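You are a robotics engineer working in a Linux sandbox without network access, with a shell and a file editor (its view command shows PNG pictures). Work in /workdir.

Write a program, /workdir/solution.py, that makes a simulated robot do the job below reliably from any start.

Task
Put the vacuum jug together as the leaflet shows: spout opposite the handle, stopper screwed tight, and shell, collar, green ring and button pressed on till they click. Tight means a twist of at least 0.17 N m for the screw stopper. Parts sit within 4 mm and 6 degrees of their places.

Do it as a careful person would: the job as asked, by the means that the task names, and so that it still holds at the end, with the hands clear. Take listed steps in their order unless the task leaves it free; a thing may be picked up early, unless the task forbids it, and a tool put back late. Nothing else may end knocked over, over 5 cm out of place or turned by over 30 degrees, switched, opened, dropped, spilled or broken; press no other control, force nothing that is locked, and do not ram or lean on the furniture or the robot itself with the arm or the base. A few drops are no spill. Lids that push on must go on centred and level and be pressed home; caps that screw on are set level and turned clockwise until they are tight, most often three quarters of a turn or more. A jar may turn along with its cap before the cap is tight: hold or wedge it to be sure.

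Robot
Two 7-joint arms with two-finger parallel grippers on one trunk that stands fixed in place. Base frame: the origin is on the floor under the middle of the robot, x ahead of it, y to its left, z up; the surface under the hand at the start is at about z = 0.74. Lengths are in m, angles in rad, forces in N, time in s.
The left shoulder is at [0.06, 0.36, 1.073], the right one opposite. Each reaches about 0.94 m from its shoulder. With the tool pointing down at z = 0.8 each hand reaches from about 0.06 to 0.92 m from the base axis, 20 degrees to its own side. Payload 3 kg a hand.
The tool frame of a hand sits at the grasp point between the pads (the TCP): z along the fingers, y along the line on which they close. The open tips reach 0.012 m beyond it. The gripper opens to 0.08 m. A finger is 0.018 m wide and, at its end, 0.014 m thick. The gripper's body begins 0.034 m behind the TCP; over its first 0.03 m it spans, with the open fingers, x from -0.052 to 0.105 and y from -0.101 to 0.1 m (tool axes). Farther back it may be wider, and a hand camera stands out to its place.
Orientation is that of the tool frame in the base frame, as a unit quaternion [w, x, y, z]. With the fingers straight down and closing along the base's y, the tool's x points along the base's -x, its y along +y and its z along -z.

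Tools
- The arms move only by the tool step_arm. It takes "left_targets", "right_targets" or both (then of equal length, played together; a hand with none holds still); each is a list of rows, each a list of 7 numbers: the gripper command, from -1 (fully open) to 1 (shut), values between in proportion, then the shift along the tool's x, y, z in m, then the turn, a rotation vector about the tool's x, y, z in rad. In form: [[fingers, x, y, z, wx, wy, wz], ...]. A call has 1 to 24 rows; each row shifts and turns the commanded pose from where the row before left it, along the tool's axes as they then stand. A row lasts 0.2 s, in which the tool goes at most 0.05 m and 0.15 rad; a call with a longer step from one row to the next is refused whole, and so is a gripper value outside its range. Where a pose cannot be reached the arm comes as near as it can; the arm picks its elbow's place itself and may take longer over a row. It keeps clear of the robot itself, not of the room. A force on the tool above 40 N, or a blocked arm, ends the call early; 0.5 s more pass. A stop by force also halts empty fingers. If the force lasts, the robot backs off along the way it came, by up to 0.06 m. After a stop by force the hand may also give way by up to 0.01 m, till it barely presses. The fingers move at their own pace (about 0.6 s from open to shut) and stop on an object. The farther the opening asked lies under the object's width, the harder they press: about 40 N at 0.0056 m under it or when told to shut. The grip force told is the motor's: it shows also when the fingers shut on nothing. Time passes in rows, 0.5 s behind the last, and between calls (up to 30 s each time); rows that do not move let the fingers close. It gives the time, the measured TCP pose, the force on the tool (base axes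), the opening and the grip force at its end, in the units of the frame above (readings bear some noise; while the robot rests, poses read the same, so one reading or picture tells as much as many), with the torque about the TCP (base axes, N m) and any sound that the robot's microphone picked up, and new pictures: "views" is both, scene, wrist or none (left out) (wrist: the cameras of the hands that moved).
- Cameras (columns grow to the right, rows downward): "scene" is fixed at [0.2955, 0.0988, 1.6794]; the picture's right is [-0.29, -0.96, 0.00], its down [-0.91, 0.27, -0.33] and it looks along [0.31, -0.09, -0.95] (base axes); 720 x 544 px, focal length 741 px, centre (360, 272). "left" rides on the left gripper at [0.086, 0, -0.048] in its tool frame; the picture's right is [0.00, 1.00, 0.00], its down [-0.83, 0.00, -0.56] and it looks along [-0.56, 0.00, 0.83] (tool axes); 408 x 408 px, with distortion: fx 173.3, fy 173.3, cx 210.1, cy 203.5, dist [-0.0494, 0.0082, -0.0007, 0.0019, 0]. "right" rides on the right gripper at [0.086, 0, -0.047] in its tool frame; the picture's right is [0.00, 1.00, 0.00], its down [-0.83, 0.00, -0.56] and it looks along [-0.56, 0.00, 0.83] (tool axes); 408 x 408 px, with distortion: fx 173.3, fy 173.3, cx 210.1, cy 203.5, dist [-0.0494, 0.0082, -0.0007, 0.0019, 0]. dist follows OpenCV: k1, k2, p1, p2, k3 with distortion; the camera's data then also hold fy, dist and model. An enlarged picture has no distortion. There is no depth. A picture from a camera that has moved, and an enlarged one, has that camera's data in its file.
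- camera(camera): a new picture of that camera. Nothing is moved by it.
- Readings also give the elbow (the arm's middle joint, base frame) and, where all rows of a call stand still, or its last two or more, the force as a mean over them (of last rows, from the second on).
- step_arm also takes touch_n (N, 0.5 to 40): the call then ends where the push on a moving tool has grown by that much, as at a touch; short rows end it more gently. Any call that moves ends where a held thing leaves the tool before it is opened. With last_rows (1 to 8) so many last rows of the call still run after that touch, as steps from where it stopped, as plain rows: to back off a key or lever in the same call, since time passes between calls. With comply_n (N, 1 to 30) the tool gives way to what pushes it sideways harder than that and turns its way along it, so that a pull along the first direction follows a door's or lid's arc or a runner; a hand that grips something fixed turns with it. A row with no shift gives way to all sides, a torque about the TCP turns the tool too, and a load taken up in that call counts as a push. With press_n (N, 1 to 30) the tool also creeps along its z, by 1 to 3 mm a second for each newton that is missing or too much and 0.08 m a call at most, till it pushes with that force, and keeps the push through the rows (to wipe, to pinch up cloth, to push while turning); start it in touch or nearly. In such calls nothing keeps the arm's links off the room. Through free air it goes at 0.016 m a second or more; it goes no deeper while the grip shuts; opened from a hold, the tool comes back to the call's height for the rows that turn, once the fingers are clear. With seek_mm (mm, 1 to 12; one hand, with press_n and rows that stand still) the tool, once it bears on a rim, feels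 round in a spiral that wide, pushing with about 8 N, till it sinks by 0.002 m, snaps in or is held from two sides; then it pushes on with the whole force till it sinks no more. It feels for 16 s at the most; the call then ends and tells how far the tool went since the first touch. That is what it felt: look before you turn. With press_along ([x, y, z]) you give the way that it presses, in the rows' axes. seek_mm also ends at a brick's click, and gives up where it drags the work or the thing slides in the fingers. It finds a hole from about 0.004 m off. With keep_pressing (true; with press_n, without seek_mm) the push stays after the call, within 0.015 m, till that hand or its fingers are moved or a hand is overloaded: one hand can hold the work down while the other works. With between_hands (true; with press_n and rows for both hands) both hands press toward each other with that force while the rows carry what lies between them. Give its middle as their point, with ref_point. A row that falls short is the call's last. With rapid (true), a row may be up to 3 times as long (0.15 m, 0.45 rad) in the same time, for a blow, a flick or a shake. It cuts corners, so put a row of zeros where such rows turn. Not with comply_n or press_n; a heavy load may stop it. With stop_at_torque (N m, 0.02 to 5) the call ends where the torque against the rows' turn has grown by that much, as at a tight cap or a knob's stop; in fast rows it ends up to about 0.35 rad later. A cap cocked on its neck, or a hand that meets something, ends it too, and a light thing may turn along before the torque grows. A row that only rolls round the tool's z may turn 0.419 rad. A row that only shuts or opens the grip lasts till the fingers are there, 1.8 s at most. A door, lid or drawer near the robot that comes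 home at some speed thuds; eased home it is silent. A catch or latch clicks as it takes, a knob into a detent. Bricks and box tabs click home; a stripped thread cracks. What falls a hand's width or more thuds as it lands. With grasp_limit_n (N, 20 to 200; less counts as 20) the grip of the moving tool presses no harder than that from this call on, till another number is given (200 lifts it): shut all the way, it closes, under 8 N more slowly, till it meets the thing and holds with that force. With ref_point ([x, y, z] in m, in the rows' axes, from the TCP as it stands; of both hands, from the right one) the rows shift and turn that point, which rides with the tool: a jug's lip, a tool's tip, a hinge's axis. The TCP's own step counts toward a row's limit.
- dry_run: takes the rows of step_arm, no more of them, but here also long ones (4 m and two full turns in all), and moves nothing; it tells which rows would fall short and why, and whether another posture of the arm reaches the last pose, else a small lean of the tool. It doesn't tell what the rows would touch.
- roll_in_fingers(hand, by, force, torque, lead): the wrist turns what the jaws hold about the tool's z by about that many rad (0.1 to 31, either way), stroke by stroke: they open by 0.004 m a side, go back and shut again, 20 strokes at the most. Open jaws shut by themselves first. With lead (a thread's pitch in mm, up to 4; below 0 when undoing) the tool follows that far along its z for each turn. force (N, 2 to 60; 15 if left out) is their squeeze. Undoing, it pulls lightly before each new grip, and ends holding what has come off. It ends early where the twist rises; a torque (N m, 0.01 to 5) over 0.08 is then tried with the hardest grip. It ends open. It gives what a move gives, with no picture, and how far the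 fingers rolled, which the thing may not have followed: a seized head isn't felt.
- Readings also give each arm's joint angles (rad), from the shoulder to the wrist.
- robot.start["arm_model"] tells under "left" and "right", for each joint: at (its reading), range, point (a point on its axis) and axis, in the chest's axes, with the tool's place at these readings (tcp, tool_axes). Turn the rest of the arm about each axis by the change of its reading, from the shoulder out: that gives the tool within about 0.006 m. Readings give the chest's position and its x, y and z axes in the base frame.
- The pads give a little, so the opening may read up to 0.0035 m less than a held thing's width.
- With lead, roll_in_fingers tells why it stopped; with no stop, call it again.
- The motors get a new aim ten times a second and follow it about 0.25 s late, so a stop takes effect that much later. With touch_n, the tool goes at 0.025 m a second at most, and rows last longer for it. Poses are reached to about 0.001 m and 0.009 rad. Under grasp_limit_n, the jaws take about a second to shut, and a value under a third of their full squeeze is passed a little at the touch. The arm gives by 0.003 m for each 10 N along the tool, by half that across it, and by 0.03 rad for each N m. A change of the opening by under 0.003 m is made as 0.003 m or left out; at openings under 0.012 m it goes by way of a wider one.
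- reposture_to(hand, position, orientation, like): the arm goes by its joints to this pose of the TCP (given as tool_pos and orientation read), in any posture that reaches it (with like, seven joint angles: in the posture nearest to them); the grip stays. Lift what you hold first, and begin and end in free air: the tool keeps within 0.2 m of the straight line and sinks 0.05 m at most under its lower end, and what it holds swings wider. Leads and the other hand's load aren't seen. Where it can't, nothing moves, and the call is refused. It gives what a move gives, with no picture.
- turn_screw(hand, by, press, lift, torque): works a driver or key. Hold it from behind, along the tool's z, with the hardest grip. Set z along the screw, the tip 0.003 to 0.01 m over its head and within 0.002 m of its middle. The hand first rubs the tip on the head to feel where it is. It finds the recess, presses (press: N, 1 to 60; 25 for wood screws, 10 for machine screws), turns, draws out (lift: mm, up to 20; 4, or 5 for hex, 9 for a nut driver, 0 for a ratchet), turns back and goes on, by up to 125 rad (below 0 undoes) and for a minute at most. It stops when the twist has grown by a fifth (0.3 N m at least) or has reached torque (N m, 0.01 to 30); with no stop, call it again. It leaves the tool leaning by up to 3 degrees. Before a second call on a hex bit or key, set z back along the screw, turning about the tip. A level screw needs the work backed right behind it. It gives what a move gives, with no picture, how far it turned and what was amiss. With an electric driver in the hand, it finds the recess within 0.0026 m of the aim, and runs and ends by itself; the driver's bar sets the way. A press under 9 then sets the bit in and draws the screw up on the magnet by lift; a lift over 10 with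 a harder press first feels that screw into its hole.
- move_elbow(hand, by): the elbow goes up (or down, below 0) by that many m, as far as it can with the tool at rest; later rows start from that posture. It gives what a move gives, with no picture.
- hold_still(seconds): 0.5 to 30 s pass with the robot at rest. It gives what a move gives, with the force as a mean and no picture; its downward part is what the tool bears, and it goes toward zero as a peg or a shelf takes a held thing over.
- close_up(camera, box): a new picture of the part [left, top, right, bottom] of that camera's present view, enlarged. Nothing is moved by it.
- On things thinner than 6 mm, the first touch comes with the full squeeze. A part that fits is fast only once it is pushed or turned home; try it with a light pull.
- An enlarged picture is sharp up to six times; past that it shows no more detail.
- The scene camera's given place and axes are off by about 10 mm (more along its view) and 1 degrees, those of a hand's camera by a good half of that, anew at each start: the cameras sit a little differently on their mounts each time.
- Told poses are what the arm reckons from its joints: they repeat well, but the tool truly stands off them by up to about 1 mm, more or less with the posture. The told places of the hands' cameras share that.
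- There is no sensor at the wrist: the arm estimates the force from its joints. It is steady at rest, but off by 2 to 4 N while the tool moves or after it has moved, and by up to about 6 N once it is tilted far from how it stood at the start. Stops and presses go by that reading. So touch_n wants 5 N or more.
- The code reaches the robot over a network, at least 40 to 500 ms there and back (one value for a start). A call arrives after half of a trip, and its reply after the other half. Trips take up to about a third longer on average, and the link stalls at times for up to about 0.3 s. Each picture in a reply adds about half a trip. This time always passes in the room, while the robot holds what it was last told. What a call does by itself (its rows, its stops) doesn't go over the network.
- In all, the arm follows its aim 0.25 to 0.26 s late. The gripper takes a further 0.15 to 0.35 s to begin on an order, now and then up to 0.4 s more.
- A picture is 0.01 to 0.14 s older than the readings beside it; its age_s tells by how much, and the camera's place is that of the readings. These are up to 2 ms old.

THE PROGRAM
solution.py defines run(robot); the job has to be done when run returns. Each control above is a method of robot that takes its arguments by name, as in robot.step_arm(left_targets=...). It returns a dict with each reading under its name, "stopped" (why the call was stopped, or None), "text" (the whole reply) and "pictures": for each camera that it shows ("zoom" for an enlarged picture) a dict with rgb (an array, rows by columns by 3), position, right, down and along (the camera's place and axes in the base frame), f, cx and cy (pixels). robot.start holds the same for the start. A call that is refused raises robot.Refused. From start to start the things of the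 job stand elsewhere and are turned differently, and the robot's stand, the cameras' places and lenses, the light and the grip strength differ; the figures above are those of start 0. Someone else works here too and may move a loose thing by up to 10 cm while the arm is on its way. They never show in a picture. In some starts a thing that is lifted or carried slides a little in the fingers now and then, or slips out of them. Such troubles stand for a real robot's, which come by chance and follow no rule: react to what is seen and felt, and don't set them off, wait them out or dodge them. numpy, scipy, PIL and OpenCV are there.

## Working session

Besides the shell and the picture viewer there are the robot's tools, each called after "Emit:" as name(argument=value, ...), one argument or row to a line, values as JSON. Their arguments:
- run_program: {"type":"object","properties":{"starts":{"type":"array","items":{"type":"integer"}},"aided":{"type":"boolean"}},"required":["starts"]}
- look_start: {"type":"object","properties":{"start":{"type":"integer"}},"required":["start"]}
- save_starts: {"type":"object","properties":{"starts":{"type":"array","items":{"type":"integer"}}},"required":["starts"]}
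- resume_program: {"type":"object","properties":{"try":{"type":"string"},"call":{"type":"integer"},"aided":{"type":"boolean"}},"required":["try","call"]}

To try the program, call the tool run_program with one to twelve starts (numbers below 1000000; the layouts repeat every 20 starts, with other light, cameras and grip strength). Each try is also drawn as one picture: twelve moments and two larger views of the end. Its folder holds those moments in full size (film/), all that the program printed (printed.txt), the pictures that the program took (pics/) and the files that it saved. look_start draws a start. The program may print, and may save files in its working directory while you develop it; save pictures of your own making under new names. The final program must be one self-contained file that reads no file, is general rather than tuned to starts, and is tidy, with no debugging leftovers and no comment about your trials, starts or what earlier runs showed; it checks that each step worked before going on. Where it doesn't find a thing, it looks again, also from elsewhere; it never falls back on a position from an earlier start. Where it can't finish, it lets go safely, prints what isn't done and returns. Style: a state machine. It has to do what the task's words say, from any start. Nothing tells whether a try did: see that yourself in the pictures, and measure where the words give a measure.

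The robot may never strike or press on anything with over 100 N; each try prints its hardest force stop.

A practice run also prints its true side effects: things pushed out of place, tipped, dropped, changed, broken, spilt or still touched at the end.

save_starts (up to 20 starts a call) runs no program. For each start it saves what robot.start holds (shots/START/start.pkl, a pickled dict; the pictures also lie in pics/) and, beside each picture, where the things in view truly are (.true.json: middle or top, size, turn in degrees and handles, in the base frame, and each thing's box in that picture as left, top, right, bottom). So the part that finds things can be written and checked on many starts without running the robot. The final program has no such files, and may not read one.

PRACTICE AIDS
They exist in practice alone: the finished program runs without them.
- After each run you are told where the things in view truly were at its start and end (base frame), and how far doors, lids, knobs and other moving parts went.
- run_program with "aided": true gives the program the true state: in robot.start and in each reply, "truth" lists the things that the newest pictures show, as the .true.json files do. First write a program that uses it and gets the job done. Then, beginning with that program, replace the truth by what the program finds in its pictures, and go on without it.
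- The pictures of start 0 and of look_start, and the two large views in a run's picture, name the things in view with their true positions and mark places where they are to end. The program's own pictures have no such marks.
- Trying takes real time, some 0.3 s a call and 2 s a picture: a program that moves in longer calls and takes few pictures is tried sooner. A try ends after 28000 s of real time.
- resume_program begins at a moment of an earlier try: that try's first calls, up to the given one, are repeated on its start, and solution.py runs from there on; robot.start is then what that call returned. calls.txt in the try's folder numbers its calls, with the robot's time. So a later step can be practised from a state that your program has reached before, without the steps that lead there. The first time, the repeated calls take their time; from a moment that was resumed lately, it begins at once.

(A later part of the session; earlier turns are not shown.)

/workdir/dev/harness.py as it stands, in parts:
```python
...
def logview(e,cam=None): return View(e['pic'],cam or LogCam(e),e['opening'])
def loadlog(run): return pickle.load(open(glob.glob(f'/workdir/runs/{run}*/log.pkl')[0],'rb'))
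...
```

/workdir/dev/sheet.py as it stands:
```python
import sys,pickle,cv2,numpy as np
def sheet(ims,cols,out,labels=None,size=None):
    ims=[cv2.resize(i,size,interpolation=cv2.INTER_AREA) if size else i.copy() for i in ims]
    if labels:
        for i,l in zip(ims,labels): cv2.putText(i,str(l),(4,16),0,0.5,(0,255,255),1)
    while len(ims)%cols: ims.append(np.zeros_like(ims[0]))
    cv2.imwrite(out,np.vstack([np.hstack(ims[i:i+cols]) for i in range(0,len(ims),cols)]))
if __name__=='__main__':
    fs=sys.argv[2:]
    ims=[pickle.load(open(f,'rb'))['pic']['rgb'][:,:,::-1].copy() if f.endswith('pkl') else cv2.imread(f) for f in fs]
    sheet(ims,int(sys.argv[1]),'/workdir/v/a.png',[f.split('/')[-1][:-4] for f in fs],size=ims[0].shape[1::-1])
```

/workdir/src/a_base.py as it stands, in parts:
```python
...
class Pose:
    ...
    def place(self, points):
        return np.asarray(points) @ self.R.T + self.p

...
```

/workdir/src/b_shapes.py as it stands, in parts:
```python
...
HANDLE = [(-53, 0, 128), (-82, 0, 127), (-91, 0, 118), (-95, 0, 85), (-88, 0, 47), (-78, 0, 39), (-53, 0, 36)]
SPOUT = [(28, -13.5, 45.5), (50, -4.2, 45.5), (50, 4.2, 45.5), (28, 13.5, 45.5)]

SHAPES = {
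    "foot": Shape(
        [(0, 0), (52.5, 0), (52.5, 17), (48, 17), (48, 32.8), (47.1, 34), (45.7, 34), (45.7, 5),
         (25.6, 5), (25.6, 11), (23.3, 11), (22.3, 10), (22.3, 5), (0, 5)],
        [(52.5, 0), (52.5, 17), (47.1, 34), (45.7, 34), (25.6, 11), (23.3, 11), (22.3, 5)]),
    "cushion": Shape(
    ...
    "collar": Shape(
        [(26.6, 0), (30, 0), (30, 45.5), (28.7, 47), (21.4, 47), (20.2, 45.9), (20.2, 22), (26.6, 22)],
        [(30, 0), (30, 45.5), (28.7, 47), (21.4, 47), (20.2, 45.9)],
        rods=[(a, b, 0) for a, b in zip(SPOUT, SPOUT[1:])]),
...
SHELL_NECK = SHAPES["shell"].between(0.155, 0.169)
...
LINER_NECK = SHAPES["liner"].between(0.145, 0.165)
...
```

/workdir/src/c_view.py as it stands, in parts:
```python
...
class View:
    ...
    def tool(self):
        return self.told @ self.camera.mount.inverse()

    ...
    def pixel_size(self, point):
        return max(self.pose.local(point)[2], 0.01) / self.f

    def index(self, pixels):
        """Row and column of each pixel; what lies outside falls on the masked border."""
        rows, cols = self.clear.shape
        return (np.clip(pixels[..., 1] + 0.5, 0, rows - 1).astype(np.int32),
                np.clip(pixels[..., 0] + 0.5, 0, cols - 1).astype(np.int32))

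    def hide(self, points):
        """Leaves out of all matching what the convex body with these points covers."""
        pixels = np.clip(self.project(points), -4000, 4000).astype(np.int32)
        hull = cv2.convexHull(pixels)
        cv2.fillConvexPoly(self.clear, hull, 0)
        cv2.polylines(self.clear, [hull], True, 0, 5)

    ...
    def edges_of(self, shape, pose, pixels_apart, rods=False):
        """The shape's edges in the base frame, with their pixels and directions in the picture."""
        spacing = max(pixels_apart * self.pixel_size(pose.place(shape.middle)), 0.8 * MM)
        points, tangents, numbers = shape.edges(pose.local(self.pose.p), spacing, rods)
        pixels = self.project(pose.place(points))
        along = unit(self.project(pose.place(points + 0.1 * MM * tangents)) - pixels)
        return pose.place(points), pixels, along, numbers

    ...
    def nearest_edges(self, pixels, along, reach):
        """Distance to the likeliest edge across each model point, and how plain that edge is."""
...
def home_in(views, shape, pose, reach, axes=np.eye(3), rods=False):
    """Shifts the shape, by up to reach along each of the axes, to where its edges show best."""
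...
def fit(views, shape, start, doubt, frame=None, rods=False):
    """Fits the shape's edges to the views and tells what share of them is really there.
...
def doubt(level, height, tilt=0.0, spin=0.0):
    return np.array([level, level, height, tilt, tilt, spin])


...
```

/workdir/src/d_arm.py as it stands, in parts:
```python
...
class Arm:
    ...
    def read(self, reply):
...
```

```bash
cd /workdir; python3 - <<'E'
s=open('src/b_shapes.py').read()
s=s.replace("SPOUT = [(28, -13.5, 45.5), (50, -4.2, 45.5), (50, 4.2, 45.5), (28, 13.5, 45.5)]","SPOUT = [(27.5, -12.3, 46.4), (49.8, -3.6, 45.4), (49.8, 3.6, 45.4), (27.5, 12.3, 46.4)]")
s=s.replace("(20.2, 45.9), (20.2, 22), (26.6, 22)],\n        [(30, 0), (30, 45.5), (28.7, 47), (21.4, 47), (20.2, 45.9)],","(20.2, 45.9), (20.2, 25), (26.6, 25)],\n        [(30, 0), (30, 45.5), (28.7, 47), (21.4, 47), (20.2, 45.9), (20.2, 25)],")
open('src/b_shapes.py','w').write(s)
E
cd dev; cat > t15.py <<'E'
from harness import *
from collections import defaultdict
S=defaultdict(list)
FINE=dict(SHAPES,liner=LINER_NECK,shell=SHELL_NECK)
for run in sys.argv[1].split(','):
  for e in loadlog(run):
    n=e['name']
    if n not in sys.argv[2].split(','): continue
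    sh=FINE[n];v=logview(e);p=Pose(*e['pose'])
    if e['held'] and e['held'][0]!=n: v.hide((v.tool@Pose(*e['held'][1:])).place(SHAPES[e['held'][0]].hull))
    rods=n=='collar'
    p,q=fit([v],sh,home_in([v],sh,p,[.002,.002,0]),doubt(.001,.001,0.005,.05*rods),rods=rods)
    if q<0.3: continue
    pts,px,al,num=v.edges_of(sh,p,5,rods);ok=v.clear[v.index(px)]>0
    nr,gap,pl=v.nearest_edges(px,al,2.0)
    for k in np.unique(num[ok]):
        m=ok&(num==k)
        if m.sum()<4: continue
        key=tuple((sh.rims[k]*1e3).round(1).tolist()) if k<len(sh.rims) else ('other',int(k))
        g=(pl[m]>.45)&(np.abs(gap[m])<2)
        S[n,key].append((g.mean(),np.median(gap[m])*v.pixel_size(p.place(sh.middle))*1e3,e['tag']))
for (n,key),r in sorted(S.items(),key=str):
    print(n,key,len(r),' '.join('%s %.2f/%.2f'%(t,np.mean([x[0] for x in r if x[2]==t]),np.median([x[1] for x in r if x[2]==t])) for t in ('top','top2','hover','hand') if any(x[2]==t for x in r)))
E
python3 t15.py 018_start5,018_start1,019_start1,025_start1 collar,cushion,seal,ring,basket,stopper,button
```

```text
Traceback (most recent call last):
  File "/workdir/dev/t15.py", line 6, in <module>
    for e in loadlog(run):
             ~~~~~~~^^^^^
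  File "/workdir/dev/harness.py", line 51, in loadlog
    def loadlog(run): return pickle.load(open(glob.glob(f'/workdir/runs/{run}*/log.pkl')[0],'rb'))
                                              ~~~~~~~~~~~~~~~~~~~~~~~~~~~~~~~~~~~~~~~~~~^^^
IndexError: list index out of range
```

```bash
cd /workdir/dev; ls ../runs/*/log.pkl | tr '\n' ' '; python3 t15.py 018_start5,018_start1,020_start5 collar,cushion,seal,ring,basket,stopper,button
```

```text
../runs/011_start1/log.pkl ../runs/011_start5/log.pkl ../runs/011_start6/log.pkl ../runs/012_start1/log.pkl ../runs/012_start5/log.pkl ../runs/013_start5/log.pkl ../runs/014_start5/log.pkl ../runs/015_start5/log.pkl ../runs/016_start7/log.pkl ../runs/017_start1/log.pkl ../runs/018_start1/log.pkl ../runs/018_start5/log.pkl ../runs/020_start5/log.pkl ../runs/021_start5/log.pkl ../runs/022_start5/log.pkl ../runs/023_start5/log.pkl ../runs/024_start5/log.pkl basket ('other', 4) 10 top 1.00/0.08 top2 0.81/0.12 hand 0.89/0.13
basket ('other', 5) 10 top 1.00/0.11 top2 0.80/0.13 hand 0.90/0.10
basket ('other', 6) 8 top2 1.00/0.05 hand 0.78/0.08
basket ('other', 7) 8 top2 0.95/0.01 hand 0.96/-0.04
basket (14.0, 2.0) 8 top2 0.96/0.15 hand 0.98/0.10
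basket (19.2, 50.0) 9 top 1.00/-0.16 top2 0.96/-0.08 hand 0.93/-0.06
basket (19.2, 53.0) 10 top 0.99/0.01 top2 0.97/-0.07 hand 0.83/-0.00
basket (2.8, 83.0) 10 top 1.00/-0.01 top2 0.86/0.01 hand 0.90/0.02
button (14.0, 19.0) 1 top 1.00/0.05
collar ('other', 10) 12 top2 0.04/-0.52 hover 0.88/-0.21 hand 0.25/-0.12
collar ('other', 6) 23 top 0.86/-0.07 top2 0.99/0.00 hover 0.87/-0.01 hand 0.99/-0.04
collar ('other', 7) 14 top2 0.67/-0.09 hover 0.98/-0.01 hand 0.75/0.02
collar ('other', 8) 22 top 0.97/-0.09 top2 0.83/-0.02 hover 0.90/-0.22 hand 0.43/-0.11
collar ('other', 9) 11 top2 0.79/0.23 hover 1.00/0.33 hand 0.23/-0.14
collar (20.2, 25.0) 25 top 0.95/-0.01 top2 0.84/0.05 hover 0.86/-0.03 hand 0.83/0.13
collar (20.2, 45.9) 25 top 0.91/-0.16 top2 0.86/-0.29 hover 0.70/-0.33 hand 0.82/-0.30
collar (21.4, 47.0) 25 top 0.93/0.22 top2 1.00/-0.07 hover 0.92/-0.04 hand 0.97/-0.09
collar (28.7, 47.0) 25 top 0.90/-0.12 top2 0.97/0.16 hover 0.90/0.13 hand 0.94/0.07
collar (30.0, 0.0) 14 top2 0.88/0.20 hover 0.93/-0.00 hand 0.87/0.24
collar (30.0, 45.5) 25 top 0.39/0.64 top2 0.67/0.09 hover 0.57/0.16 hand 0.64/-0.02
cushion ('other', 2) 4 top 1.00/-0.02 top2 1.00/0.11
cushion ('other', 3) 8 top2 1.00/-0.16 hand 0.79/-0.06
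cushion ('other', 4) 6 top2 1.00/-0.11 hand 1.00/-0.01
cushion (20.8, 16.0) 10 top 1.00/0.04 top2 0.97/0.05 hand 0.82/0.07
cushion (21.6, 1.0) 8 top2 0.97/0.06 hand 0.76/-0.04
ring ('other', 5) 2 top2 1.00/-0.04
ring ('other', 6) 2 top2 1.00/0.13
ring (16.5, 0.0) 11 top 0.87/-0.17 top2 0.81/-0.02 hand 0.30/-0.35
ring (16.5, 11.0) 11 top 1.00/-0.05 top2 1.00/-0.02 hand 1.00/-0.02
ring (22.1, 11.0) 11 top 0.96/0.11 top2 0.97/0.10 hand 0.97/0.08
ring (23.5, 0.0) 8 top2 1.00/-0.01 hand 1.00/-0.04
ring (23.5, 9.5) 11 top 1.00/0.04 top2 0.98/-0.01 hand 0.95/-0.02
seal ('other', 6) 3 top2 1.00/-0.00 hover 0.88/-0.03
seal ('other', 7) 4 top2 1.00/-0.01 hover 1.00/-0.03
seal (14.5, 14.0) 10 top 1.00/-0.05 top2 1.00/-0.03 hand 0.45/-0.10
seal (23.7, 14.0) 12 top 0.89/0.06 top2 0.92/0.12 hover 0.96/0.14 hand 0.52/0.07
seal (24.6, 13.0) 12 top 0.98/0.00 top2 1.00/0.01 hover 0.83/-0.02 hand 0.53/-0.02
seal (24.6, 6.0) 6 top2 1.00/-0.06 hover 1.00/-0.04 hand 0.68/-0.02
stopper ('other', 10) 12 top2 0.68/0.13 hover 0.78/-0.19 hand 0.91/0.11
stopper ('other', 11) 12 top2 1.00/0.01 hover 0.94/0.04 hand 1.00/0.07
stopper ('other', 12) 12 top2 0.88/-0.04 hover 1.00/-0.08 hand 0.92/0.03
stopper ('other', 7) 4 hand 0.88/-0.27
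stopper ('other', 8) 4 hand 0.38/-0.32
stopper ('other', 9) 8 top2 0.68/-0.23 hover 0.95/-0.01 hand 0.17/-0.45
stopper (15.1, 44.0) 21 top 0.98/0.08 top2 0.93/0.07 hover 0.96/0.11 hand 0.91/0.11
stopper (16.0, 36.0) 12 top2 0.95/-0.03 hover 0.74/-0.02 hand 0.92/0.01
stopper (16.0, 43.0) 21 top 0.88/-0.04 top2 0.93/-0.08 hover 0.99/-0.05 hand 0.96/-0.03
stopper (19.2, 1.5) 12 top2 0.20/-0.39 hover 0.59/0.02 hand 0.43/-0.33
stopper (24.0, 36.0) 21 top 0.81/-0.06 top2 0.85/-0.04 hover 0.92/-0.01 hand 0.94/0.05
stopper (25.2, 18.5) 12 top2 0.82/0.04 hover 0.92/0.01 hand 0.91/0.09
stopper (9.6, 44.0) 21 top 1.00/0.01 top2 1.00/0.03 hover 0.98/0.02 hand 1.00/0.08
```

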